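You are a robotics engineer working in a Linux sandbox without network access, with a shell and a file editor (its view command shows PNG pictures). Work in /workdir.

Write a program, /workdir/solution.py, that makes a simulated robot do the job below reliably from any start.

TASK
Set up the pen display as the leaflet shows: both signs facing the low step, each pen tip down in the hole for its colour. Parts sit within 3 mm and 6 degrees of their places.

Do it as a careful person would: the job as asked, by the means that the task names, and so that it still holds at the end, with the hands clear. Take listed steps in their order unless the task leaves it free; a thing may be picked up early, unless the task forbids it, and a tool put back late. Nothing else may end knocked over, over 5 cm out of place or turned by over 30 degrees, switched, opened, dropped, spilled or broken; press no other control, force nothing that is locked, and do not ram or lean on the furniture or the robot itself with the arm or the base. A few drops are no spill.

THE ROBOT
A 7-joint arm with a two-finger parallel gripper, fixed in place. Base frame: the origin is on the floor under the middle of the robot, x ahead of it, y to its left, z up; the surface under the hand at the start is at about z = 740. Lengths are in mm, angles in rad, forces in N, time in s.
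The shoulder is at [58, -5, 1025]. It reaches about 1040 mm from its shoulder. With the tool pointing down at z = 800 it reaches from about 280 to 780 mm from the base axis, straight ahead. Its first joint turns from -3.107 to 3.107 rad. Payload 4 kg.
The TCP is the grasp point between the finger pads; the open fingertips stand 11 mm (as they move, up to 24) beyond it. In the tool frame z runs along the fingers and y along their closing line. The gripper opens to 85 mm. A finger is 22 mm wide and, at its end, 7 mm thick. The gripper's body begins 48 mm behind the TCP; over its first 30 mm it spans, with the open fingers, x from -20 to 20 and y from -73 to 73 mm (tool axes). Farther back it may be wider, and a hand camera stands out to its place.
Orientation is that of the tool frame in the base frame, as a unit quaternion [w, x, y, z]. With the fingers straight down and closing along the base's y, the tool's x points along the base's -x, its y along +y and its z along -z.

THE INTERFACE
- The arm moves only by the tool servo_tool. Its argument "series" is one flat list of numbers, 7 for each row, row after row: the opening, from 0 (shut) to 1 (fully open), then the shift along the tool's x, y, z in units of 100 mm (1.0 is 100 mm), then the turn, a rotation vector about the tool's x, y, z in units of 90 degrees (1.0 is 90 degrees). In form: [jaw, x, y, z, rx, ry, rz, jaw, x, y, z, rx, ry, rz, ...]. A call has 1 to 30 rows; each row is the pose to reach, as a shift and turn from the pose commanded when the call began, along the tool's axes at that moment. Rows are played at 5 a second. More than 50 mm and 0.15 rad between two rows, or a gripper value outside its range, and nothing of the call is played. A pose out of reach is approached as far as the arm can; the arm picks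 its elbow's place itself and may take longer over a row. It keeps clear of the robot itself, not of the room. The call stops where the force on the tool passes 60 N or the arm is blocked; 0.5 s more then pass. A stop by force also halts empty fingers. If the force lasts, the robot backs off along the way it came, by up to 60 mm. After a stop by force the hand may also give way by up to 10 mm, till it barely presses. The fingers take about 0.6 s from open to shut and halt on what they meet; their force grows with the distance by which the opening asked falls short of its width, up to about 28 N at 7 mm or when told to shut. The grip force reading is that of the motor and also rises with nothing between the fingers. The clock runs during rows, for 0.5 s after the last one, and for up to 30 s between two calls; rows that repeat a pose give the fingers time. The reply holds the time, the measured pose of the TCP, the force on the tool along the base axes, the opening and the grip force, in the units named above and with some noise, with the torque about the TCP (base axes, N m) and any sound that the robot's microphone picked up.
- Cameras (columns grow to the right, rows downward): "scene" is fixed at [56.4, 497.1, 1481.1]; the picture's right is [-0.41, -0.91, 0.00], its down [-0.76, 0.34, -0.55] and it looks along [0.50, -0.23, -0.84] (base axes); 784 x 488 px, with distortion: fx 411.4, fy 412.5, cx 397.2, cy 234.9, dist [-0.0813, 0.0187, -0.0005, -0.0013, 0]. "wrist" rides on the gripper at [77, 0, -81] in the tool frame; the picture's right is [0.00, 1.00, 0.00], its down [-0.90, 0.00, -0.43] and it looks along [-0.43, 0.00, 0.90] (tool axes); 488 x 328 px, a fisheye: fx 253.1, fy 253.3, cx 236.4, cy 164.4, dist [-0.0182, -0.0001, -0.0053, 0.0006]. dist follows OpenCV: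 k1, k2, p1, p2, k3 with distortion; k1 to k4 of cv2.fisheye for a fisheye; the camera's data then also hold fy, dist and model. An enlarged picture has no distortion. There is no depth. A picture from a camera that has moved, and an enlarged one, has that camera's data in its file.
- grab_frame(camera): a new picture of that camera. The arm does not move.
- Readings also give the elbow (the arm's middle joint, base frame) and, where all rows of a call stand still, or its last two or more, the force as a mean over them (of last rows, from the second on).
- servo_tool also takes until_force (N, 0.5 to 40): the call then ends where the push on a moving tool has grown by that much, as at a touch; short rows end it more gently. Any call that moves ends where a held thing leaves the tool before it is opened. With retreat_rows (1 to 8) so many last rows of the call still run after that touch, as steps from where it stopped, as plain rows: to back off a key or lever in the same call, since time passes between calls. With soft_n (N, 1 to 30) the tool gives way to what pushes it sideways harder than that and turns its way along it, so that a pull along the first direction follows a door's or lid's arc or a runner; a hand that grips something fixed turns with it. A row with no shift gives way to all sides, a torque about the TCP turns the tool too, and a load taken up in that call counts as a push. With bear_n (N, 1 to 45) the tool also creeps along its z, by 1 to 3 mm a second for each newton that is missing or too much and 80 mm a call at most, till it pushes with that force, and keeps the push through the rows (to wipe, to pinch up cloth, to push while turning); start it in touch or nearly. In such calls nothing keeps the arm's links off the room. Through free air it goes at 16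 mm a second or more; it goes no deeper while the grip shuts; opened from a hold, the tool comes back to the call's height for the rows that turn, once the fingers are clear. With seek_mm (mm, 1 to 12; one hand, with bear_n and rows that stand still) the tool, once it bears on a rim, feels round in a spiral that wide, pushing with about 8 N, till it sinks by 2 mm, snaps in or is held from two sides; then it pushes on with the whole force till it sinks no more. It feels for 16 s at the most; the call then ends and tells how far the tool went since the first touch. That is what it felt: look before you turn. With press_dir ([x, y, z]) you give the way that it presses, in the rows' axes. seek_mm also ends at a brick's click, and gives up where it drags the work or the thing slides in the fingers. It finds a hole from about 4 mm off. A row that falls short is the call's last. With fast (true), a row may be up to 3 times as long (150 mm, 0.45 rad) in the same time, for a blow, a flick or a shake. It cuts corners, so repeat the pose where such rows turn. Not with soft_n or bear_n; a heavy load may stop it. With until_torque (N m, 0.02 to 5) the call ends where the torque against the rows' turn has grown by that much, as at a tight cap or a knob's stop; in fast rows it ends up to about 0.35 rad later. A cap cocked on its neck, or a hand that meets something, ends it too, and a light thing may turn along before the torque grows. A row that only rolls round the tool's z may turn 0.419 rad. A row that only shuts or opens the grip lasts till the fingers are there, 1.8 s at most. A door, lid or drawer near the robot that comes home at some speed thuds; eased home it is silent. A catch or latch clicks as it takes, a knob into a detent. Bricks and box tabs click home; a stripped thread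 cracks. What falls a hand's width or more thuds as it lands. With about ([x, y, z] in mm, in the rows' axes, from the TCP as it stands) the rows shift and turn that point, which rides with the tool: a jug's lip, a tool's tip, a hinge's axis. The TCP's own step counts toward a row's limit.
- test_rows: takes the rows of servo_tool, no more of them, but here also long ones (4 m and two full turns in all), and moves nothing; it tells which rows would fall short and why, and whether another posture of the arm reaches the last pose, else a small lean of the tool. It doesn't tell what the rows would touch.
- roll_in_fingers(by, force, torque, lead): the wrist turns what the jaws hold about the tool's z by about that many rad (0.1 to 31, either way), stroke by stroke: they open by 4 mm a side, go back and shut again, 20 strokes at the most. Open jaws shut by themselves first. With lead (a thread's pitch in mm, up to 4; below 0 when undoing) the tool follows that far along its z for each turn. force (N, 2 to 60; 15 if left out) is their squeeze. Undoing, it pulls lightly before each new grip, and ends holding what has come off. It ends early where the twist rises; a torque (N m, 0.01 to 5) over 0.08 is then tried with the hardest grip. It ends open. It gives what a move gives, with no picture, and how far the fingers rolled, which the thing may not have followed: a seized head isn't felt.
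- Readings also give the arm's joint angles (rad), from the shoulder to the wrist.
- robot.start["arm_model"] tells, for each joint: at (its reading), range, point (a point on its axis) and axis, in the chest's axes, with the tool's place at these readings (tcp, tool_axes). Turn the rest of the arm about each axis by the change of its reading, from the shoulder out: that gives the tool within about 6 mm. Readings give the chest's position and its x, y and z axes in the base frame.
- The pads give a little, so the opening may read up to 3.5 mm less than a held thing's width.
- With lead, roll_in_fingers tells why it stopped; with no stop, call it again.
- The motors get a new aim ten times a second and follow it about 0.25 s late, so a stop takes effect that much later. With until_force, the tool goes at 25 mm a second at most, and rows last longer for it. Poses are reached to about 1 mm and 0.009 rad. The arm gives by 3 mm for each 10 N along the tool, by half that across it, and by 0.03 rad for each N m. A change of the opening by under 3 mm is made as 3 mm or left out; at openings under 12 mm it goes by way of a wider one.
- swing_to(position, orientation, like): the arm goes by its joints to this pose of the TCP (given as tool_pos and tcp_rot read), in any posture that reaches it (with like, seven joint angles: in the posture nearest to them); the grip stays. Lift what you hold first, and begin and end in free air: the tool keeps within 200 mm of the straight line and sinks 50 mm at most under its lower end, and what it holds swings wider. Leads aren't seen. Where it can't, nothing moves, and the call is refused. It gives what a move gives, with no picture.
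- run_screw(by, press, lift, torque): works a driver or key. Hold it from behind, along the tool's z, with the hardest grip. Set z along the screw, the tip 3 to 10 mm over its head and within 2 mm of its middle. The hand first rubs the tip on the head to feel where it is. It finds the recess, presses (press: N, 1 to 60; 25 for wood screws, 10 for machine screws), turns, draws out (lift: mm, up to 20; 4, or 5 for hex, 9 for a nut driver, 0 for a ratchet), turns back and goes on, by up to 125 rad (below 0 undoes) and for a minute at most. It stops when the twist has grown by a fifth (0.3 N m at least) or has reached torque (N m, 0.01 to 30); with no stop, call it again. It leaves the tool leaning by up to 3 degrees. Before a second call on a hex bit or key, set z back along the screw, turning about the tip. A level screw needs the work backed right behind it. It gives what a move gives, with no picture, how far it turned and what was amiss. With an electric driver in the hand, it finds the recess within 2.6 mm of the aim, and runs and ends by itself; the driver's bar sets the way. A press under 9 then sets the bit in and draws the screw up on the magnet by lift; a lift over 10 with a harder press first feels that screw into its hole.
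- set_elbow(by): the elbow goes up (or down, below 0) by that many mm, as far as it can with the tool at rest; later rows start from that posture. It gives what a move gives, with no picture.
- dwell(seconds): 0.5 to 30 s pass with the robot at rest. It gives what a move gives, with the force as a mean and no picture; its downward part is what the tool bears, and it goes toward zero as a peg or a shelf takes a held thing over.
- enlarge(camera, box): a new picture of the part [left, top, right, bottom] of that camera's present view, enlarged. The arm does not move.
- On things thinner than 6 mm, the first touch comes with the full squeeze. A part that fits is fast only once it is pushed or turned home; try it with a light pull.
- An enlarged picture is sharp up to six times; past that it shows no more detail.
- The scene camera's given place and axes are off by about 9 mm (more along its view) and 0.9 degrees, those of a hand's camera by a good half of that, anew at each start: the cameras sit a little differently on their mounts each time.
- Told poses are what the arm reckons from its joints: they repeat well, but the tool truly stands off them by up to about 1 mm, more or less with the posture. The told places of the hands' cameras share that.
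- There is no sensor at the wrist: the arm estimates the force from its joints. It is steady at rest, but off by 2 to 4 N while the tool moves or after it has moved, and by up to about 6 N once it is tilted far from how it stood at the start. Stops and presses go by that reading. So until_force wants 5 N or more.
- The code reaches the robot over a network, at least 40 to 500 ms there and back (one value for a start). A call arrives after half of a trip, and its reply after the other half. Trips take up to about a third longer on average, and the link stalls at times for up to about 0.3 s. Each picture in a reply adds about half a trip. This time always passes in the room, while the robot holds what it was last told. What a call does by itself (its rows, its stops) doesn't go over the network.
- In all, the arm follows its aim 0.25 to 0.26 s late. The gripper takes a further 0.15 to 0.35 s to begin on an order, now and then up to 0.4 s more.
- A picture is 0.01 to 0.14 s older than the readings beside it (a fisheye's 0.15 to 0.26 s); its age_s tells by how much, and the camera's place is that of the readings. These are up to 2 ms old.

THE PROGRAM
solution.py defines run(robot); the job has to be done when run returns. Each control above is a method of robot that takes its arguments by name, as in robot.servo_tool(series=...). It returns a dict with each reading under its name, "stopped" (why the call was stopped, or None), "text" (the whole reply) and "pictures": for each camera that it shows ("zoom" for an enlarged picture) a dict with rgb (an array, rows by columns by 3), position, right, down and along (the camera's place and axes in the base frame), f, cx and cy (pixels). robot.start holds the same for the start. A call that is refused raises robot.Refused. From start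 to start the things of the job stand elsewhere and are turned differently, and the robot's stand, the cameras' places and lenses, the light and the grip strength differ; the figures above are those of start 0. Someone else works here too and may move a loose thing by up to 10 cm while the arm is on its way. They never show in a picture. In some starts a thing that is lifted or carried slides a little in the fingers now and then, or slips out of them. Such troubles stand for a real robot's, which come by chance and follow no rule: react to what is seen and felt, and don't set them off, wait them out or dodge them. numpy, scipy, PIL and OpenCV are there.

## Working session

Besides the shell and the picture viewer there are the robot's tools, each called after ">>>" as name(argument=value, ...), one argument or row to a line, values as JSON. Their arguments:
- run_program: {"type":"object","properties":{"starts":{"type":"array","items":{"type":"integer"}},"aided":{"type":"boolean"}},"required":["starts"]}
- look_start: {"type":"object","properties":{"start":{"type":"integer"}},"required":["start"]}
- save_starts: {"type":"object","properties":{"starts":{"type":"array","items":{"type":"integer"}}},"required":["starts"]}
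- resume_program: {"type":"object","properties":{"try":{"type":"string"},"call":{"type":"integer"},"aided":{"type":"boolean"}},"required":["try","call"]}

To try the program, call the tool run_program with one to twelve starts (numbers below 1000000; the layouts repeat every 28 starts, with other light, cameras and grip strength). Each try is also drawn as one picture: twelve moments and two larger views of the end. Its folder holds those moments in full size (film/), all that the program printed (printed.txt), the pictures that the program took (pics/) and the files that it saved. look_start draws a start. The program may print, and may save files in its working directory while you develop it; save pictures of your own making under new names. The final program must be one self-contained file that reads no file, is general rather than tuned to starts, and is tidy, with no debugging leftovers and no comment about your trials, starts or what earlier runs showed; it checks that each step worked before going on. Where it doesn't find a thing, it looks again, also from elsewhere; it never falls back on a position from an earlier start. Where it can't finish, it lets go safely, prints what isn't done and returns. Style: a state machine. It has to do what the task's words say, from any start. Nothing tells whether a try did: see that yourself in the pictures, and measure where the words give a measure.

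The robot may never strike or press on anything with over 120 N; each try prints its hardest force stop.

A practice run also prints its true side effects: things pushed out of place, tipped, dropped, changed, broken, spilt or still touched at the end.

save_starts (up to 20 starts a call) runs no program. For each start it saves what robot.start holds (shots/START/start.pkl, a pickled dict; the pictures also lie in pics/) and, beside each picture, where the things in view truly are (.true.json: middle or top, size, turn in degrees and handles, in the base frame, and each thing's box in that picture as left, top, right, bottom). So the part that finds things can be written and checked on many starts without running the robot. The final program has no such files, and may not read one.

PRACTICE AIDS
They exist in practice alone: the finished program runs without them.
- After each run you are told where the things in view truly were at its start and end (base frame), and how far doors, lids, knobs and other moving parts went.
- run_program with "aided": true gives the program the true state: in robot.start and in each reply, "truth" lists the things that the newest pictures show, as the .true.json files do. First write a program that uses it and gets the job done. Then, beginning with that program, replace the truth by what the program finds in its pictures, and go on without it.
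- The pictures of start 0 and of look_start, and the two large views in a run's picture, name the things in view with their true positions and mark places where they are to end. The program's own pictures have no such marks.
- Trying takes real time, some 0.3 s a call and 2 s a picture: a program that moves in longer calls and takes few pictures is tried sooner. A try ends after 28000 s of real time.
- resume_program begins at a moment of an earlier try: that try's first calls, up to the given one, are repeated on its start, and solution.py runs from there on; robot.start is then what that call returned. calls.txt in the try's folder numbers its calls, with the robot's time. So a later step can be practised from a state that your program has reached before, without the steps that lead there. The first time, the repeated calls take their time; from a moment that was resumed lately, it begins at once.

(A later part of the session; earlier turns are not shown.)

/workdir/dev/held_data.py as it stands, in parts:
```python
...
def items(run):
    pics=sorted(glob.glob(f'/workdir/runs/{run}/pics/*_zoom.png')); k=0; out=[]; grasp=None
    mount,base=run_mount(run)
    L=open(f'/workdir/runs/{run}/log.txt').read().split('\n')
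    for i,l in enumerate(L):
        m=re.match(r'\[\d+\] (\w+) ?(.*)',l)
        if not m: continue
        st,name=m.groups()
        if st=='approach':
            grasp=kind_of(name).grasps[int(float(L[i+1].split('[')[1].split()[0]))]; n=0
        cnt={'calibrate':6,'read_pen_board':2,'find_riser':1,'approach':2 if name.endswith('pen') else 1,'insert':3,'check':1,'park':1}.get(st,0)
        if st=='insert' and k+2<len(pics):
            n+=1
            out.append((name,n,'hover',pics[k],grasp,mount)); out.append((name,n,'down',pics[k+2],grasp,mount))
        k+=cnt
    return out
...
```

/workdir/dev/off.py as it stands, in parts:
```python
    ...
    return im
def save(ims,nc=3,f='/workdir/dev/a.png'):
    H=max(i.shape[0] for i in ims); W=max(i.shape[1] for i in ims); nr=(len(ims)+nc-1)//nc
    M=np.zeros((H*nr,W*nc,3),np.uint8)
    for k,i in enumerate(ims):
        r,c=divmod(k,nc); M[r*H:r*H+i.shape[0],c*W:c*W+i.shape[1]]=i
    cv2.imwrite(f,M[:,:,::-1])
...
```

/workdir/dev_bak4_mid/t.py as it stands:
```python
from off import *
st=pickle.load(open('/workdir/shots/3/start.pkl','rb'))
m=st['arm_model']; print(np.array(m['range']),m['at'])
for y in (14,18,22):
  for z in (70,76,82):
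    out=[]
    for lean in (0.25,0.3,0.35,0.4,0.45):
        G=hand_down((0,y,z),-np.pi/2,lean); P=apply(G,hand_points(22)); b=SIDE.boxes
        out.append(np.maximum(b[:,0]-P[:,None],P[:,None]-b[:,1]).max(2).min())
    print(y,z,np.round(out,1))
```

```bash
cd /workdir && grep -n "enlarge" runs/025_start45/calls.txt | awk '$2>400 && $2<760' | cut -c1-60 | tr '\n' ';'; ls runs/025_start45/pics | tr '\n' ' ' | cut -c1-1500; cat dev/mont.py
```

```text
174:174 415.4 s enlarge;175:175 416.1 s enlarge;177:177 421.1 s enlarge;180:180 426.7 s enlarge;186:186 440.0 s enlarge;187:187 440.9 s enlarge;190:190 449.6 s enlarge;198:198 469.1 s enlarge;199:199 469.8 s enlarge;201:201 473.4 s enlarge;204:204 479.8 s enlarge;209:209 491.6 s enlarge;210:210 492.5 s enlarge;213:213 501.8 s enlarge;214:214 502.5 s enlarge;222:222 520.5 s enlarge;224:224 524.0 s enlarge;229:229 535.5 s enlarge;232:232 543.0 s enlarge;233:233 543.9 s enlarge;241:241 561.6 s enlarge;243:243 565.4 s enlarge;248:248 576.9 s enlarge;251:251 585.0 s enlarge;252:252 585.8 s enlarge;260:260 603.6 s enlarge;262:262 607.2 s enlarge;267:267 618.6 s enlarge;270:270 627.4 s enlarge;271:271 628.1 s enlarge;279:279 645.1 s enlarge;281:281 649.4 s enlarge;286:286 660.4 s enlarge;289:289 667.9 s enlarge;290:290 668.6 s enlarge;298:298 686.2 s enlarge;300:300 690.5 s enlarge;305:305 701.8 s enlarge;308:308 710.5 s enlarge;309:309 711.3 s enlarge;317:317 729.7 s enlarge;319:319 734.0 s enlarge;324:324 745.3 s enlarge;327:327 751.5 s enlarge;329:329 755.9 s enlarge;000_scene.json 000_scene.png 000_wrist.json 000_wrist.png 004_wrist.json 004_wrist.png 005_zoom.json 005_zoom.png 008_wrist.json 008_wrist.png 009_zoom.json 009_zoom.png 012_wrist.json 012_wrist.png 013_zoom.json 013_zoom.png 016_zoom.json 016_zoom.png 019_zoom.json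 019_zoom.png 022_zoom.json 022_zoom.png 025_zoom.json 025_zoom.png 029_zoom.json 029_zoom.png 033_wrist.json 033_wrist.png 037_zoom.json 037_zoom.png 042_zoom.json 042_zoom.png 045_wrist.json 045_wrist.png 047_zoom.json 047_zoom.png 052_zoom.json 052_zoom.png 055_wrist.json 055_wrist.png 059_wrist.json 059_wrist.png 062_zoom.json 062_zoom.png 065_zoom.json 065_zoom.png 069_zoom.json 069_zoom.png 079_zoom.json 079_zoom.png 080_zoom.json 080_zoom.png 082_zoom.json 082_zoom.png 086_zoom.json 086_zoom.png 088_zoom.json 088_zoom.png 092_zoom.json 092_zoom.png 095_zoom.json 095_zoom.png 100_zoom.json 100_zoom.png 109_zoom.json 109_zoom.png 111_zoom.json 111_zoom.png 113_zoom.json 113_zoom.png 116_zoom.json 116_zoom.png 118_zoom.json 118_zoom.png 122_zoom.json 122_zoom.png 125_zoom.json 125_zoom.png 129_zoom.json 129_zoom.png 138_zoom.json 138_zoom.png 139_zoom.json 139_zoom.png 144_zoom.json 144_zoom.png 147_zoom.json 147_zoom.png 150_zoom.json 150_zoom.png 155_zoom.json 155_zoom.png 164_zoom.json 164_zoom.png 165_zoom.json 165_zoom.png 167_zoom.json 167_zoom.png 170_zoom.json 170_zoom.png 174_zoom.json 174_zoom.png 178_zoom.json 178_zoom.png 187_zoom.json 187_zoom.png 188_zoom.json 188_zoom.png 192_zoom.json 192_zoom.p
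import pickle, numpy as np, cv2, json
for g in range(0,28,6):
    ims=[]
    for i in range(g,g+6):
        if i<28:
            s=pickle.load(open(f'shots/{i}/start.pkl','rb'))
            im=s['pictures']['scene']['rgb'].copy()
            im=cv2.resize(im,(784,488))
            cv2.putText(im,str(i),(10,30),0,1,(255,0,0),2)
        else: im=np.zeros((488,784,3),np.uint8)
        ims.append(im)
    M=np.vstack([np.hstack(ims[k:k+2]) for k in (0,2,4)])
    cv2.imwrite(f'dev/m{g}.png',M[:,:,::-1])
for i in range(28):
    s=pickle.load(open(f'shots/{i}/start.pkl','rb'))
    p=s['pictures']['scene']
    print(i,s['tool_pos'],s['tcp_rot'],p['position'],p['rgb'].shape,p['f'],p['model'], s['pictures']['wrist']['rgb'].shape, s['pictures']['wrist']['f'])
```

```bash
cd /workdir && ls runs/025_start45/pics/*zoom.png | sed 's/.*\///; s/_zoom.png//' | tr '\n' ' '; cat > dev/sheet.py <<'E'
import sys, cv2, numpy as np, glob
run, cols = sys.argv[1], int(sys.argv[2]); ims=[]
for k in sys.argv[3:]:
    f = glob.glob(f'/workdir/runs/{run}/pics/{int(k):03d}_*.png')[0] if k.isdigit() else f'/workdir/runs/{run}/{k}'
    im = cv2.imread(f); W,H = 1500//cols, int(1500//cols*0.72)
    s = min(W/im.shape[1], H/im.shape[0]); im = cv2.resize(im,None,fx=s,fy=s,interpolation=cv2.INTER_AREA)
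    c = np.zeros((H,W,3),np.uint8); c[:im.shape[0],:im.shape[1]] = im[:H,:W]; cv2.putText(c,k[-14:],(5,20),0,0.6,(0,0,255),2); ims.append(c)
while len(ims)%cols: ims.append(ims[0]*0)
cv2.imwrite('/workdir/dev/a.png', np.vstack([np.hstack(ims[i:i+cols]) for i in range(0,len(ims),cols)]))
E
python3 dev/sheet.py 025_start45 3 178 187 188 205 210 225 282 301 328
```

```text
005 009 013 016 019 022 025 029 037 042 047 052 062 065 069 079 080 082 086 088 092 095 100 109 111 113 116 118 122 125 129 138 139 144 147 150 155 164 165 167 170 174 178 187 188 192 195 198 202 211 212 214 217 224 225 228 237 238 240 243 249 250 253 254 263 265 270 273 274 283 285 291 294 295 303 306 311 314 315 324 326 331 334 335 344 346 351 354 355 364 366 371 375 377 381 383 386 390 394 398 400 403 408 411 413 416 420 425 429 432 437 440 442 445 450 453 458 460 463 467 470 472 476 478 481 485 488 493 496 498 501 506 509 511 514 520 523 527 529 532 534 536 Traceback (most recent call last):
  File "/workdir/dev/sheet.py", line 4, in <module>
    f = glob.glob(f'/workdir/runs/{run}/pics/{int(k):03d}_*.png')[0] if k.isdigit() else f'/workdir/runs/{run}/{k}'
        ~~~~~~~~~~~~~~~~~~~~~~~~~~~~~~~~~~~~~~~~~~~~~~~~~~~~~~~~~^^^
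IndexError: list index out of range
```

```bash
cd /workdir && cat > dev/sheet.py <<'E'
"""sheet.py run cols item... ; item = time in s of an enlarge call (nearest) or a path inside the run"""
import sys, cv2, numpy as np, glob
run, cols = sys.argv[1], int(sys.argv[2]); ims=[]
times=[float(l.split()[1]) for l in open(f'/workdir/runs/{run}/calls.txt') if 'enlarge' in l]
zooms=sorted(glob.glob(f'/workdir/runs/{run}/pics/*_zoom.png'), key=lambda f:int(f.split('/')[-1].split('_')[0]))
for k in sys.argv[3:]:
    f = zooms[int(np.argmin(np.abs(np.array(times)-float(k))))] if k[0].isdigit() else f'/workdir/runs/{run}/{k}'
    im = cv2.imread(f); W,H = 1500//cols, int(1500//cols*0.72)
    s = min(W/im.shape[1], H/im.shape[0]); im = cv2.resize(im,None,fx=s,fy=s,interpolation=cv2.INTER_AREA)
    c = np.zeros((H,W,3),np.uint8); c[:im.shape[0],:im.shape[1]] = im[:H,:W]; cv2.putText(c,k[-14:]+' '+f.split('/')[-1][:3],(5,20),0,0.6,(0,0,255),2); ims.append(c)
while len(ims)%cols: ims.append(ims[0]*0)
cv2.imwrite('/workdir/dev/a.png', np.vstack([np.hstack(ims[i:i+cols]) for i in range(0,len(ims),cols)]))
E
python3 dev/sheet.py 025_start45 3 426.7 440.9 492 524 649 734 751 755.9 film/06_437s.png
```

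```text
(no output)
```

View /workdir/dev/a.png

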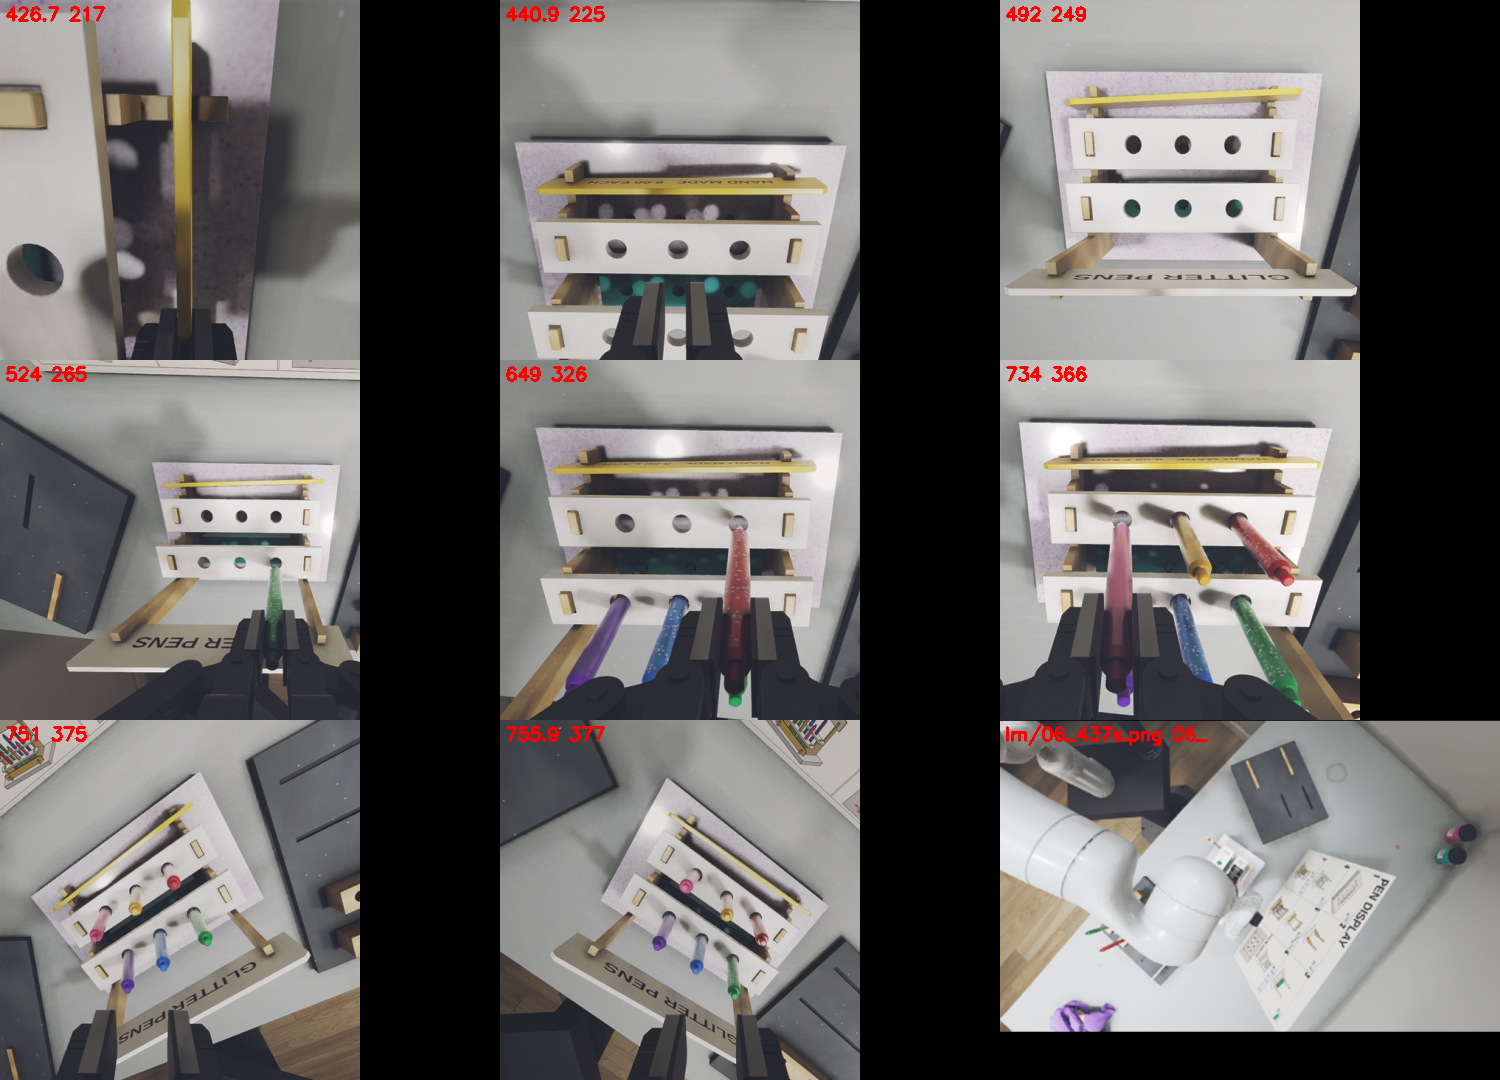

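```bash
cd /workdir && for r in 022_start17 022_start19 022_start20 022_start25 025_start17 025_start22 025_start25 025_start45 025_start47 025_start48 025_start51; do echo == $r; sed -n '/take price sign/,/choose price/p' runs/$r/log.txt | grep -E "grip|down|felt|seen|settle|part" | cut -c1-150 | head -12; done; python3 dev/sheet.py 025_start45 2 416 426.7 415.4 421
```

```text
== 022_start17
  grip 4.0 [-0.4  0.2  1.4] [-0.294  0.042 -0.081  0.001  0.006  0.002]
  part [-0.533 -0.2    0.    -0.    -0.    -0.004] 0.95 63
  down  [ 0.468  0.801  3.885  0.07  -0.003  0.001] [ 1.614 -1.402 -0.7  ]
  part [-0.582  0.085 -0.     0.     0.     0.   ] 0.98 65
  seen  [-0.114  0.885  3.889  0.071 -0.003  0.002]
  part [ 0.11  -0.119 -0.2   -0.002  0.     0.   ] 0.99 253
  settle [ 0.11  -0.119 -0.2   -0.002  0.     0.   ]
== 022_start19
  grip 4.0 [-2.  -0.6 -1.1] [ 0.365  0.22  -0.366  0.001 -0.001 -0.003]
  part [-0.106  0.664 -0.     0.002 -0.    -0.   ] 0.75 74
  down  [ 0.133  0.382  3.827  0.067  0.003 -0.   ] [-1.328 -1.63  -1.5  ]
  part [ 0.008  0.04  -0.    -0.    -0.    -0.003] 0.95 90
  seen  [ 0.142  0.422  3.829  0.067  0.003 -0.003]
  part [ 0.204 -0.663 -0.089 -0.024 -0.     0.001] 0.85 217
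  settle [ 0.204 -0.663 -0.089 -0.024 -0.     0.001]
== 022_start20
  grip 4.0 [ 0.2 -0.6  0.9] [ 0.263 -0.123  0.029  0.001  0.     0.   ]
  part [-0.441  0.117 -0.     0.001  0.    -0.   ] 0.89 88
  down  [ 0.191  0.672  3.928  0.062  0.003 -0.001] [-1.557  2.937  0.9  ]
  part [0.115 0.165 0.    0.001 0.    0.002] 0.89 85
  seen  [0.306 0.837 3.938 0.063 0.003 0.001]
  part [-0.106  0.246 -0.192  0.007 -0.     0.   ] 0.99 254
  settle [-0.106  0.246 -0.192  0.007 -0.     0.   ]
== 022_start25
  grip 3.9 [-0.1 -0.7  1.2] [-0.155  0.009  0.08  -0.     0.005  0.001]
  part [-0.554 -0.038  0.     0.    -0.     0.002] 1.0 66
  down  [0.429 1.071 4.239 0.074 0.003 0.005] [-0.09  -1.836 -1.   ]
  part [-0.186 -0.504  0.    -0.001  0.    -0.002] 1.0 66
  seen  [0.245 0.567 4.202 0.073 0.003 0.003]
  part [ 0.463  0.089 -0.189  0.004 -0.    -0.   ] 0.95 243
  settle [ 0.463  0.089 -0.189  0.004 -0.    -0.   ]
== 025_start17
  grip 4.0 [0.6 0.5 0.5] [-0.074  0.719 -0.779 -0.001  0.001 -0.   ]
  part [-0.497 -0.062  0.    -0.     0.    -0.002] 0.99 69
  down  [-0.562  1.078  3.971  0.068  0.001  0.001] [ 1.46  -0.888  0.5  ]
  part [-0.196 -0.354  0.    -0.     0.     0.   ] 0.96 67
  seen  [-0.758  0.725  3.947  0.067  0.001  0.002]
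  part [-0.203  0.086 -0.195 -0.     0.    -0.   ] 0.98 252
  settle [-0.203  0.086 -0.195 -0.     0.    -0.   ]
== 025_start22
  grip 3.8 [-0.8 -1.  -1.8] [-0.067 -0.472  0.062 -0.001  0.002  0.005]
  part [-0.019  0.278  0.     0.     0.     0.002] 0.99 71
  down  [0.116 0.23  3.637 0.064 0.003 0.005] [1.063 3.453 0.   ]
  part [ 0.218 -0.203 -0.    -0.    -0.    -0.002] 1.0 72
  seen  [0.335 0.029 3.623 0.064 0.003 0.003]
  part [ 0.377  0.081 -0.169  0.004 -0.    -0.   ] 0.95 243
  settle [ 0.377  0.081 -0.169  0.004 -0.    -0.   ]
== 025_start25
  grip 3.9 [ 0.3 -0.1  0.5] [ 0.478 -0.327 -0.151 -0.003 -0.001 -0.001]
  part [-0.656 -0.249 -0.    -0.    -0.    -0.001] 0.99 69
  down  [ 0.129  0.838  3.585  0.071 -0.004  0.001] [ 0.061 -0.215 -0.2  ]
  part [ 0.061  0.125 -0.     0.    -0.    -0.   ] 1.0 70
  seen  [ 0.189  0.962  3.594  0.071 -0.004  0.001]
  part [ 0.642  0.276 -0.15   0.004 -0.     0.001] 0.97 248
  settle [ 0.642  0.276 -0.15   0.004 -0.     0.001]
== 025_start45
  grip 4.1 [ 0.4  0.4 -0.2] [ 0.134 -0.326 -0.389  0.003 -0.004  0.001]
  part [ 0.285 -0.434 -0.    -0.     0.    -0.001] 0.44 46
  down  [-0.223 -0.287  7.895  0.067  0.017  0.004] [-1.571 -1.074  4.   ]
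  part [ 0.226 -0.415  0.     0.001  0.    -0.003] 0.55 56
  seen  [-0.223 -0.287  7.895  0.067  0.017  0.004]
  part [-0.637 -0.844 -0.012 -0.004 -0.     0.009] 0.88 227
  settle [-0.637 -0.844 -0.012 -0.004 -0.     0.009]
== 025_start47
  grip 4.0 [ 4.1  0.9 -0.9] [-1.004 -0.319  0.707  0.002 -0.001 -0.003]
  part [ 0.109 -0.821  0.     0.    -0.    -0.   ] 0.72 76
  down  [-0.546  0.865  3.961  0.068  0.002 -0.002] [ 1.544  1.214 -1.   ]
  part [-0.069 -0.121 -0.     0.    -0.     0.002] 0.77 79
  seen  [-0.616  0.744  3.953  0.068  0.002 -0.   ]
  part [-0.473  0.231 -0.209  0.007 -0.     0.002] 0.92 236
  settle [-0.473  0.231 -0.209  0.007 -0.     0.002]
== 025_start48
  grip 4.0 [-0.3  1.   2.9] [ 0.179  0.042  0.282 -0.002  0.006  0.003]
  part [ 0.603 -0.144  0.    -0.001  0.     0.003] 0.95 98
  down  [-0.472  1.129  4.196  0.068  0.002  0.002] [-0.499  0.037  2.   ]
  part [ 0.242  0.277 -0.     0.    -0.    -0.002] 0.92 91
  seen  [-0.23   1.406  4.214  0.069  0.002  0.001]
  part [-0.534  0.374 -0.124  0.002 -0.     0.   ] 0.98 251
  settle [-0.534  0.374 -0.124  0.002 -0.     0.   ]
== 025_start51
  grip 3.9 [ 1.1 -0.3  1.3] [ 0.936 -0.086  0.174  0.003  0.    -0.002]
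  part [ 0.258  0.427 -0.     0.     0.    -0.007] 0.96 67
  down  [-0.494  0.05   8.144  0.074 -0.011 -0.008] [ 1.433 -1.398  7.7  ]
  part [-0.07  -0.129 -0.    -0.    -0.     0.001] 0.67 47
  seen  [-0.565 -0.078  8.133  0.074 -0.011 -0.007]
  part [-0.336  0.163 -0.205  0.006  0.    -0.001] 0.97 249
  settle [-0.336  0.163 -0.205  0.006  0.    -0.001]
```

View /workdir/dev/a.png

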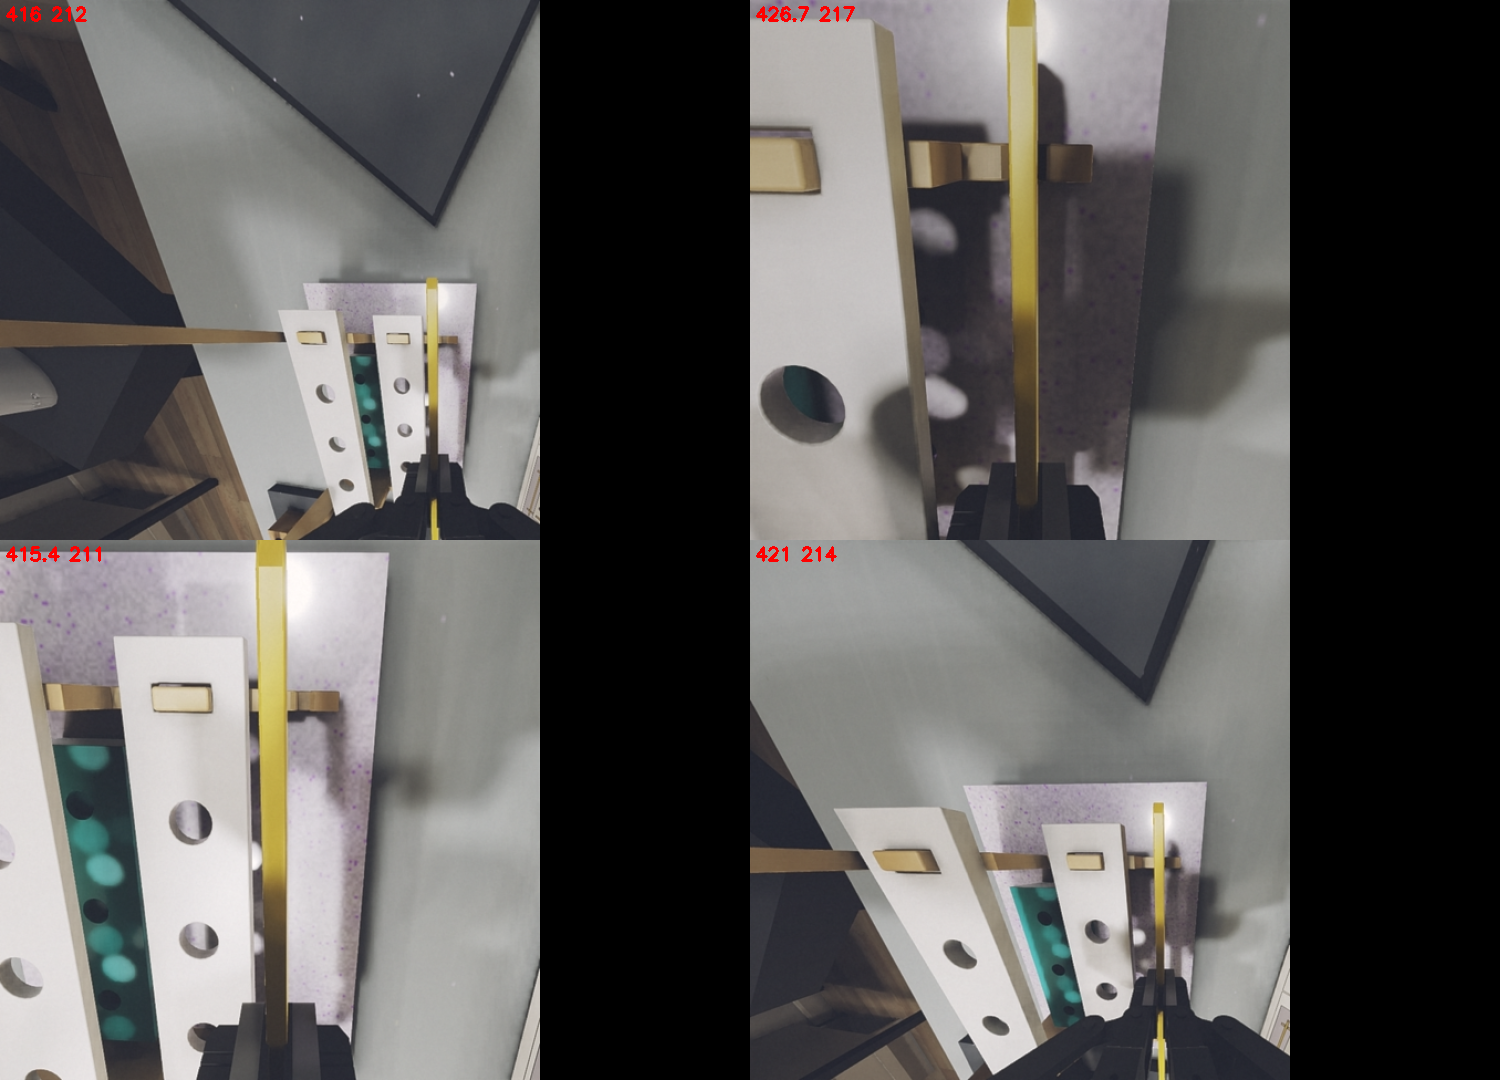

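```bash
cd /workdir && sed -n '/take purple pen/,$p' runs/025_start22/log.txt | grep -v -E "^  (way|holder|print)" | cut -c1-210 | head -70
```

```text
[509] take purple pen
  grip 11.2 [2.1 1.4 0.7] [-0.275  0.109 -0.315 -0.002  0.006 -0.003]
[518] carry purple pen
TROUBLE the fingers are empty 521.7 0.0 stopped in row 13: the held thing left the tool; the commanded pose is now the measured one
[522] recover purple pen
[525] survey purple pen
[539] search purple pen
  guesses [([587.1, 33.6, 754.0, -0.3, -0.2, -0.8], 0.61, 79), ([525.1, 134.5, 869.4, 2.2, -1.3, 0.8], 0.56, 81), ([523.3, 104.8, 800.6, 2.0, -0.9, 1.5], 0.58, 58)]
  loose [0.67]
  examine [581.261  27.738 750.258  -0.426  -0.344  -0.785] 0.67 179 False
  loose [0.716, 0.691]
  examine [540.095 119.482 883.813   2.437  -1.506   0.231] 0.72 191 False
  loose [0.902, 0.879]
  examine [514.856 107.292 764.109   1.734  -0.759   1.734] 0.9 241 True
[571] choose purple pen
[571] approach red pen
  plan base [-40.    -22.     -6.5     0.      0.      3.142] grasp [  0.      0.    134.      2.221   2.221   0.   ] 0.5
  part [ 1.592  0.477 -1.103  0.044  0.006 -0.   ] 1.0 104
[589] take red pen
  grip 11.2 [ 1.6 -0.2  0.2] [-0.093  0.973 -0.159 -0.006  0.004 -0.007]
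[598] carry red pen
[612] insert red pen
  down  [-0.218  0.686  2.003  0.006 -0.003 -0.002] [ 0.202  0.824 -0.2  ]
  seen  [-0.218  0.686  2.003  0.006 -0.003 -0.002]
[619] release red pen
[624] check red pen
  part [ 1.745 -0.451  0.155  0.031 -0.018  0.   ] 0.98 81
  settle [-0. -0.  0.  0.  0.  0.]
[624] choose red pen
[624] approach gold pen
  plan base [  0.    -22.     -6.5     0.      0.      3.142] grasp [  0.      0.    134.      2.221   2.221   0.   ] 0.4
  part [ 0.894  0.893  0.722  0.038 -0.023 -0.   ] 0.87 92
[646] take gold pen
  grip 11.2 [ 0.  -0.1  1.3] [ 0.45  -0.221 -0.365 -0.001  0.002  0.001]
[654] carry gold pen
[668] insert gold pen
  down  [ 0.375  0.673  1.305  0.004 -0.001  0.003] [0.873 0.296 0.8  ]
  seen  [ 0.375  0.673  1.305  0.004 -0.001  0.003]
[674] release gold pen
[678] check gold pen
  part [ 2.303 -0.925  2.713  0.016 -0.014 -0.   ] 0.95 80
  settle [0. 0. 0. 0. 0. 0.]
[678] choose gold pen
[678] approach pink pen
  plan base [ 40.    -22.     -6.5     0.      0.      3.142] grasp [  0.      0.    134.      2.221   2.221   0.   ] 0.4
  part [ 0.558 -1.878  1.491  0.014 -0.02   0.   ] 0.97 103
[701] take pink pen
  grip 11.2 [ 0.2 -0.1  1.1] [ 0.066 -0.081 -1.316 -0.004  0.005 -0.004]
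[710] carry pink pen
[723] insert pink pen
  down  [-0.184 -0.086  1.267 -0.003 -0.001  0.001] [0.684 0.415 0.3  ]
  seen  [-0.184 -0.086  1.267 -0.003 -0.001  0.001]
[729] release pink pen
[734] check pink pen
  part [ 1.532 -0.259 -0.009  0.039 -0.017  0.   ] 0.95 77
  settle [0. 0. 0. 0. 0. 0.]
[734] choose pink pen
[734] drag purple pen
TROUBLE the fingers cannot get at it 733.7 19.2 None
[734] recover purple pen
[754] survey purple pen
[767] search purple pen
  guesses [([578.9, 44.0, 774.1, -0.2, 0.3, 2.3], 0.69, 100), ([538.1, 89.5, 775.0, 0.3, 0.1, 2.3], 0.66, 95), ([522.2, 125.4, 855.0, 2.0, -1.0, 1.4], 0.65, 94), ([522.5, 100.3, 789.1, 1.9, -0.9, 1.6], 0.62, 90
  loose [0.704]
  examine [567.871  42.183 739.808   0.285   0.185   2.267] 0.7 177 True
[783] choose purple pen
[783] approach purple pen
  plan base [40.  24.  25.5  0.   0.   0. ] grasp [  0.      0.    134.      2.221  -2.221  -0.   ] 0.4
  part [-4.571 -1.343 -2.145 -0.049  0.042 -0.   ] 0.18 18
  part [1.768 6.138 0.449 0.167 0.037 0.   ] 0.21 20
```

```bash
cd /workdir && sed -n '/take right side/,$p' runs/025_start23/log.txt | grep -v -E "^  (way|holder|print)" | cut -c1-210 | head -60
```

```text
[337] take right side
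  grip 5.9 [-0.1 -2.3 -0.5] [ 0.243  0.01  -0.735  0.001 -0.    -0.002]
[345] carry right side
TROUBLE the fingers are empty 347.9 0.0 stopped in row 11: the held thing left the tool; the commanded pose is now the measured one
[348] recover right side
[352] survey right side
  part [ 0.029 -0.135 -0.354 -0.     0.     0.001] 1.0 331
  part [ 0.059 -0.291 -0.419  0.     0.001  0.001] 0.83 274
[364] search right side
  guesses []
  guesses [([258.0, 654.5, 756.1, 0.3, -0.2, -0.8], 0.79, 106), ([346.4, 237.7, 764.5, -0.5, -0.2, -2.3], 0.69, 155)]
  loose [0.19]
  examine [257.323 656.604 745.904   0.172  -0.014  -0.841] 0.19 115 True
  loose [0.361]
  examine [361.529 235.188 757.493  -0.214  -0.127  -2.297] 0.36 184 False
  guesses []
  guesses [([355.3, 232.2, 763.6, -0.6, -0.4, -2.2], 0.83, 263), ([320.0, 621.8, 769.0, 0.2, 1.6, -0.4], 0.76, 217), ([310.8, 135.4, 766.6, 0.7, 1.6, -0.7], 0.57, 279)]
  loose [0.332]
  examine [363.381 236.389 756.338  -0.453  -0.243  -2.278] 0.33 267 False
  loose [0.79]
  examine [320.44  622.816 765.827   0.161   1.649  -0.361] 0.79 708 True
[471] choose right side
[471] drag right side
TROUBLE the fingers cannot get at it 471.0 15.9 None
[471] recover right side
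[493] survey right side
  part [ 0.032 -0.43  -0.01   0.     0.    -0.   ] 1.0 325
  part [-0.008 -0.339 -0.074  0.    -0.    -0.001] 0.99 329
[505] search right side
  guesses [([320.0, 622.1, 766.0, 0.2, 1.7, -0.3], 0.87, 409), ([190.4, 411.1, 768.8, -1.8, -0.6, -1.8], 0.51, 181)]
  loose [0.813]
  examine [320.494 622.802 766.177   0.162   1.654  -0.36 ] 0.81 739 True
[532] choose right side
[532] drag right side
TROUBLE the fingers cannot get at it 532.1 21.9 None
[532] recover right side
[554] survey right side
  part [-0.12   0.031 -0.28   0.001 -0.001  0.   ] 1.0 330
  part [-0.173  0.075 -0.251  0.    -0.     0.   ] 0.99 328
[566] search right side
  guesses [([320.1, 622.2, 765.6, 0.2, 1.7, -0.3], 0.89, 416), ([472.0, 434.7, 767.1, 0.7, -1.5, 0.6], 0.7, 129), ([250.0, 648.3, 757.5, 0.2, -0.1, -0.8], 0.56, 115)]
  loose [0.594]
  examine [320.161 623.453 767.533   0.163   1.641  -0.36 ] 0.59 546 True
  loose [0.396]
  examine [479.763 427.42  766.868   0.721  -1.412   0.56 ] 0.4 286 False
  loose [0.248]
  examine [231.404 668.631 755.813   0.367   0.059  -0.585] 0.25 201 True
  guesses [([365.0, 247.5, 764.0, -0.2, 0.3, 0.4], 0.83, 76), ([250.5, 649.7, 757.4, 0.2, -0.1, -0.8], 0.61, 126)]
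  loose [0.471]
  examine [368.754 282.468 742.195   0.258   0.261   0.794] 0.47 219 True
  loose [0.191]
  examine [214.562 676.891 754.539   0.236   0.222  -0.784] 0.19 140 False
  guesses [([321.7, 622.2, 765.2, 0.2, 1.6, -0.4], 0.71, 337), ([321.2, 622.1, 766.3, 0.2, 1.6, -0.4], 0.71, 337), ([241.5, 348.3, 765.2, -1.8, -0.8, -1.7], 0.52, 185), ([380.7, 272.9, 764.1, -0.0, 0.0, 0.8], 0
  loose [0.35]
  examine [241.286 350.905 765.425  -1.711  -0.924  -1.841] 0.35 285 False
  guesses [([319.0, 625.5, 763.2, 0.2, 1.6, -0.4], 0.76, 313), ([319.0, 625.1, 763.7, 0.2, 1.6, -0.4], 0.76, 310)]
  guesses [([321.7, 621.4, 763.8, 0.2, 1.7, -0.3], 0.92, 403), ([320.1, 622.5, 766.0, 0.2, 1.6, -0.3], 0.88, 406), ([319.5, 622.8, 767.8, 0.2, 1.7, -0.3], 0.86, 406), ([473.7, 433.1, 765.7, 0.6, -1.5, 0.7], 0.7
TROUBLE it is nowhere to be seen 693.1 28.1 None
[693] recover right side
[708] survey right side
```

```bash
cd /workdir && cat dev/rec_test.py dev/off.py dev/t.py; grep -n -E "spot|examine|base \[" runs/025_start23/log.txt | head -24 | cut -c1-170
```

```text
from off import *
import off
off.log=lambda *a: None
class R: pass
def setup(i,upto):
    r=R(); r.start=pickle.load(open(f'/workdir/shots/{i}/start.pkl','rb'))
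    A=Arm(r); W=true_world(i,A); M=Mover(A,W)
    for p in W.parts:
        if p.name==upto: return A,W,M,p
        p.sit(p.seat,p.seat.local)
def route(A,W,M,p):
    out=[]
    for k in range(4):
        t=M.plan(p)
        if t is None: return out+['NONE']
        out.append(f"{t.seat.holder.name[:5]}{'/slot' if t.seat.sink and t.seat is not p.seat else ''} c{t.cost:.0f}")
        if t.seat is p.seat: return out
        p.rest_on(None,t.T)
    return out
if __name__=='__main__':
  for i in map(int,sys.argv[1:]):
    A,W,M,p=setup(i,'price sign'); p.rest_on(None,W.pen_board.T@p.kind.lying(Y_UP,0,55,0))
    t0=time.time()
    for k,moves in enumerate(M.routes(p,p.kind.grasps)):
        print(i,k,len(moves),[(m.seat.holder.name[:5],m.seat.sink,round(m.cost),m.grasp.width) for m in moves][:30],round(time.time()-t0,1))
# offline helpers
import sys, json, pickle, glob, os, time
sys.path.insert(0,'/workdir/dev')
src=''.join(open(f).read() for f in sorted(glob.glob('/workdir/dev/p[0-9]_*.py')))
exec(compile(src,'core','exec'))
np.set_printoptions(precision=3,suppress=True,linewidth=170)
def told(p):
    T=np.eye(4); T[:3,:3]=Rotation.from_matrix(np.array([p['right'],p['down'],p['along']]).T).as_matrix(); T[:3,3]=p['position']; return T
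s_,c_=0.4308,0.9024
M0=np.eye(4); M0[:3,:3]=Rotation.from_matrix(np.array([[0,1,0],[-c_,0,-s_],[-s_,0,c_]]).T).as_matrix(); M0[:3,3]=[77.2,0,-81.4]
def loadpic(f):
    p=json.load(open(f[:-4]+'.json')); p['rgb']=cv2.imread(f)[:,:,::-1].copy(); return p
def wview(p,mount=None,width=85):
    if isinstance(p,str): p=loadpic(p)
    return View(p,told(p)@inv(M0),M0.copy() if mount is None else mount,width)
def sview(p):
    if isinstance(p,str): p=loadpic(p)
    return View(p,np.eye(4),told(p))
def draw(view,items,others=(),sc=2):
    im=cv2.resize(view.rgb.astype(np.uint8),None,fx=sc,fy=sc,interpolation=cv2.INTER_CUBIC)
    for shape,T in items:
        o,w,_,pts=edge_terms(shape,T,view,others,1.5)
        u=view.pixels(apply(T,pts))
        for (x,y),ok in zip(u,(abs(o)<0.9)&(w>0.2)):
            cv2.circle(im,(int(((x+.5)*sc-.5)*16),int(((y+.5)*sc-.5)*16)),14,(0,255,0) if ok else (255,0,0),-1,cv2.LINE_AA,4)
    return im
def save(ims,nc=3,f='/workdir/dev/a.png'):
    H=max(i.shape[0] for i in ims); W=max(i.shape[1] for i in ims); nr=(len(ims)+nc-1)//nc
    M=np.zeros((H*nr,W*nc,3),np.uint8)
    for k,i in enumerate(ims):
        r,c=divmod(k,nc); M[r*H:r*H+i.shape[0],c*W:c*W+i.shape[1]]=i
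    cv2.imwrite(f,M[:,:,::-1])
def truth(i):
    T={}
    for c in ('scene','wrist'):
        for t in json.load(open(f'/workdir/shots/{i}/pics/000_{c}.true.json'))['things']: T[(t['name'],tuple(t['centre']))]=t
    return list(T.values())
def log(*a): print(*a)
def true_world(i,arm):
    W=World(arm); L=truth(i); T={t['name']:t for t in L}
    P=lambda t,z:flat(*t['centre'][:2],z,np.radians(t['yaw']))
    W.base.set(P(T['resin base'],764))
    if 'stand parts board' in T: W.parts_board.set(P(T['stand parts board'],758))
    else:
        S=[t for t in L if t['name']=='stepped side']; c=np.mean([t['centre'] for t in S],0)
        W.parts_board.set(flat(*c[:2],758,np.radians(S[0]['yaw']))@shift(37.5*(len(S)>1),-56,0))
    if 'pen and sign board' in T: W.pen_board.set(P(T['pen and sign board'],758))
    elif 'header sign' in T: W.pen_board.set(P(T['header sign'],758)@shift(0,-105,0))
    else: return None
    W.riser.set(P(T['riser block'],758))
    return W
def run_mount(run):
    for l in open(f'/workdir/runs/{run}/log.txt'):
        if 'residual' in l:
            d=np.array(l[l.rindex('[')+1:l.rindex(']')].split(),float)
            b=np.array(l[l.index('[')+1:l.index(']')].split(),float)
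            st=json.load(open(f'/workdir/runs/{run}/pics/000_wrist.json'))
            return M0@untwist(d),untwist(b)
from rec_test import *
for i in map(int,sys.argv[1:]):
    out=[]; t0=time.time()
    for name,ys,yaws in (('price sign',(-5,19,55,75),(0,0.3)),):
      for y in ys:
        for yaw in yaws:
          A,W,M,p=setup(i,name); h=W.signs[1]; h.sit(h.seat,h.seat.local); p.rest_on(None,W.pen_board.T@p.kind.lying(Y_UP if y>40 else Y_DOWN,3,y+30*yaw,0,yaw))
          r=route(A,W,M,p); d=''
          if r[-1]=='NONE':
              w=M.drag_way(p)
              if w: p.set(w[1]@p.T); r=route(A,W,M,p); d='d'+str((W.pen_board.T[:3,:3].T@w[1][:3,3])[:2].round().astype(int).tolist())
          out.append(f"{name[0]}{y}/{yaw}:{d}{'NONE' if r[-1]=='NONE' else len(r)}")
    print(i,round(time.time()-t0),' '.join(out),flush=True)
2:  spot base [436.396 332.077 763.711   0.012   0.005  -2.305] 0.95 392
4:  base [431.746 330.058 763.996   0.      0.     -2.317] residual 0.422700971324402 [-0.934 -1.598 -5.13   0.006 -0.008  0.007]
6:  spot pen board [660.577 190.532 757.459   0.001  -0.     -0.855] 0.9 2105
7:  spot parts board [249.003 543.416 757.543   0.001  -0.001  -0.833] 0.87 2021
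19:  examine [381.592 514.336 757.543  -0.      0.     -0.659] 0.7 348 True
29:  holder base [ 0.004  0.324  0.234 -0.     0.     0.   ] 1.0 418
39:  examine [381.982 514.388 757.307  -0.      0.     -0.663] 0.73 366 True
49:  holder base [-0.152  0.043 -0.032 -0.     0.     0.   ] 1.0 418
59:  examine [381.734 514.264 757.358   0.      0.      2.483] 0.68 340 True
61:  examine [381.359 514.349 757.358   0.      0.      2.481] 0.74 368 True
66:  examine [290.364 563.002 768.135   0.116  -0.529  -2.331] 0.16 65 True
70:  examine [350.461 538.805 757.358  -0.     -0.     -0.656] 0.45 225 True
75:  examine [381.732 514.217 757.358  -0.     -0.     -0.657] 0.59 292 True
78:  examine [367.166 525.858 762.374   0.265  -0.08    2.463] 0.45 229 True
81:  plan base [-75.   0.   0.   0.   0.   0.] grasp [ 0.    16.    72.    -2.002  2.002  0.406] 0.5
89:  holder base [-0.492 -0.741 -0.775  0.     0.001  0.   ] 0.98 360
91:  holder base [0.151 0.    0.348 0.    0.001 0.   ] 0.96 350
102:  plan base [75.  0.  0.  0.  0.  0.] grasp [ 0.    16.    72.    -2.002  2.002  0.406] 0.5
112:  holder base [ 0.301  0.237  0.467 -0.     0.    -0.   ] 0.94 561
121:  examine [257.323 656.604 745.904   0.172  -0.014  -0.841] 0.19 115 True
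123:  examine [361.529 235.188 757.493  -0.214  -0.127  -2.297] 0.36 184 False
127:  examine [363.381 236.389 756.338  -0.453  -0.243  -2.278] 0.33 267 False
129:  examine [320.44  622.816 765.827   0.161   1.649  -0.361] 0.79 708 True
135:  holder base [ 0.221  0.606 -0.138 -0.001 -0.001 -0.001] 0.93 615
```

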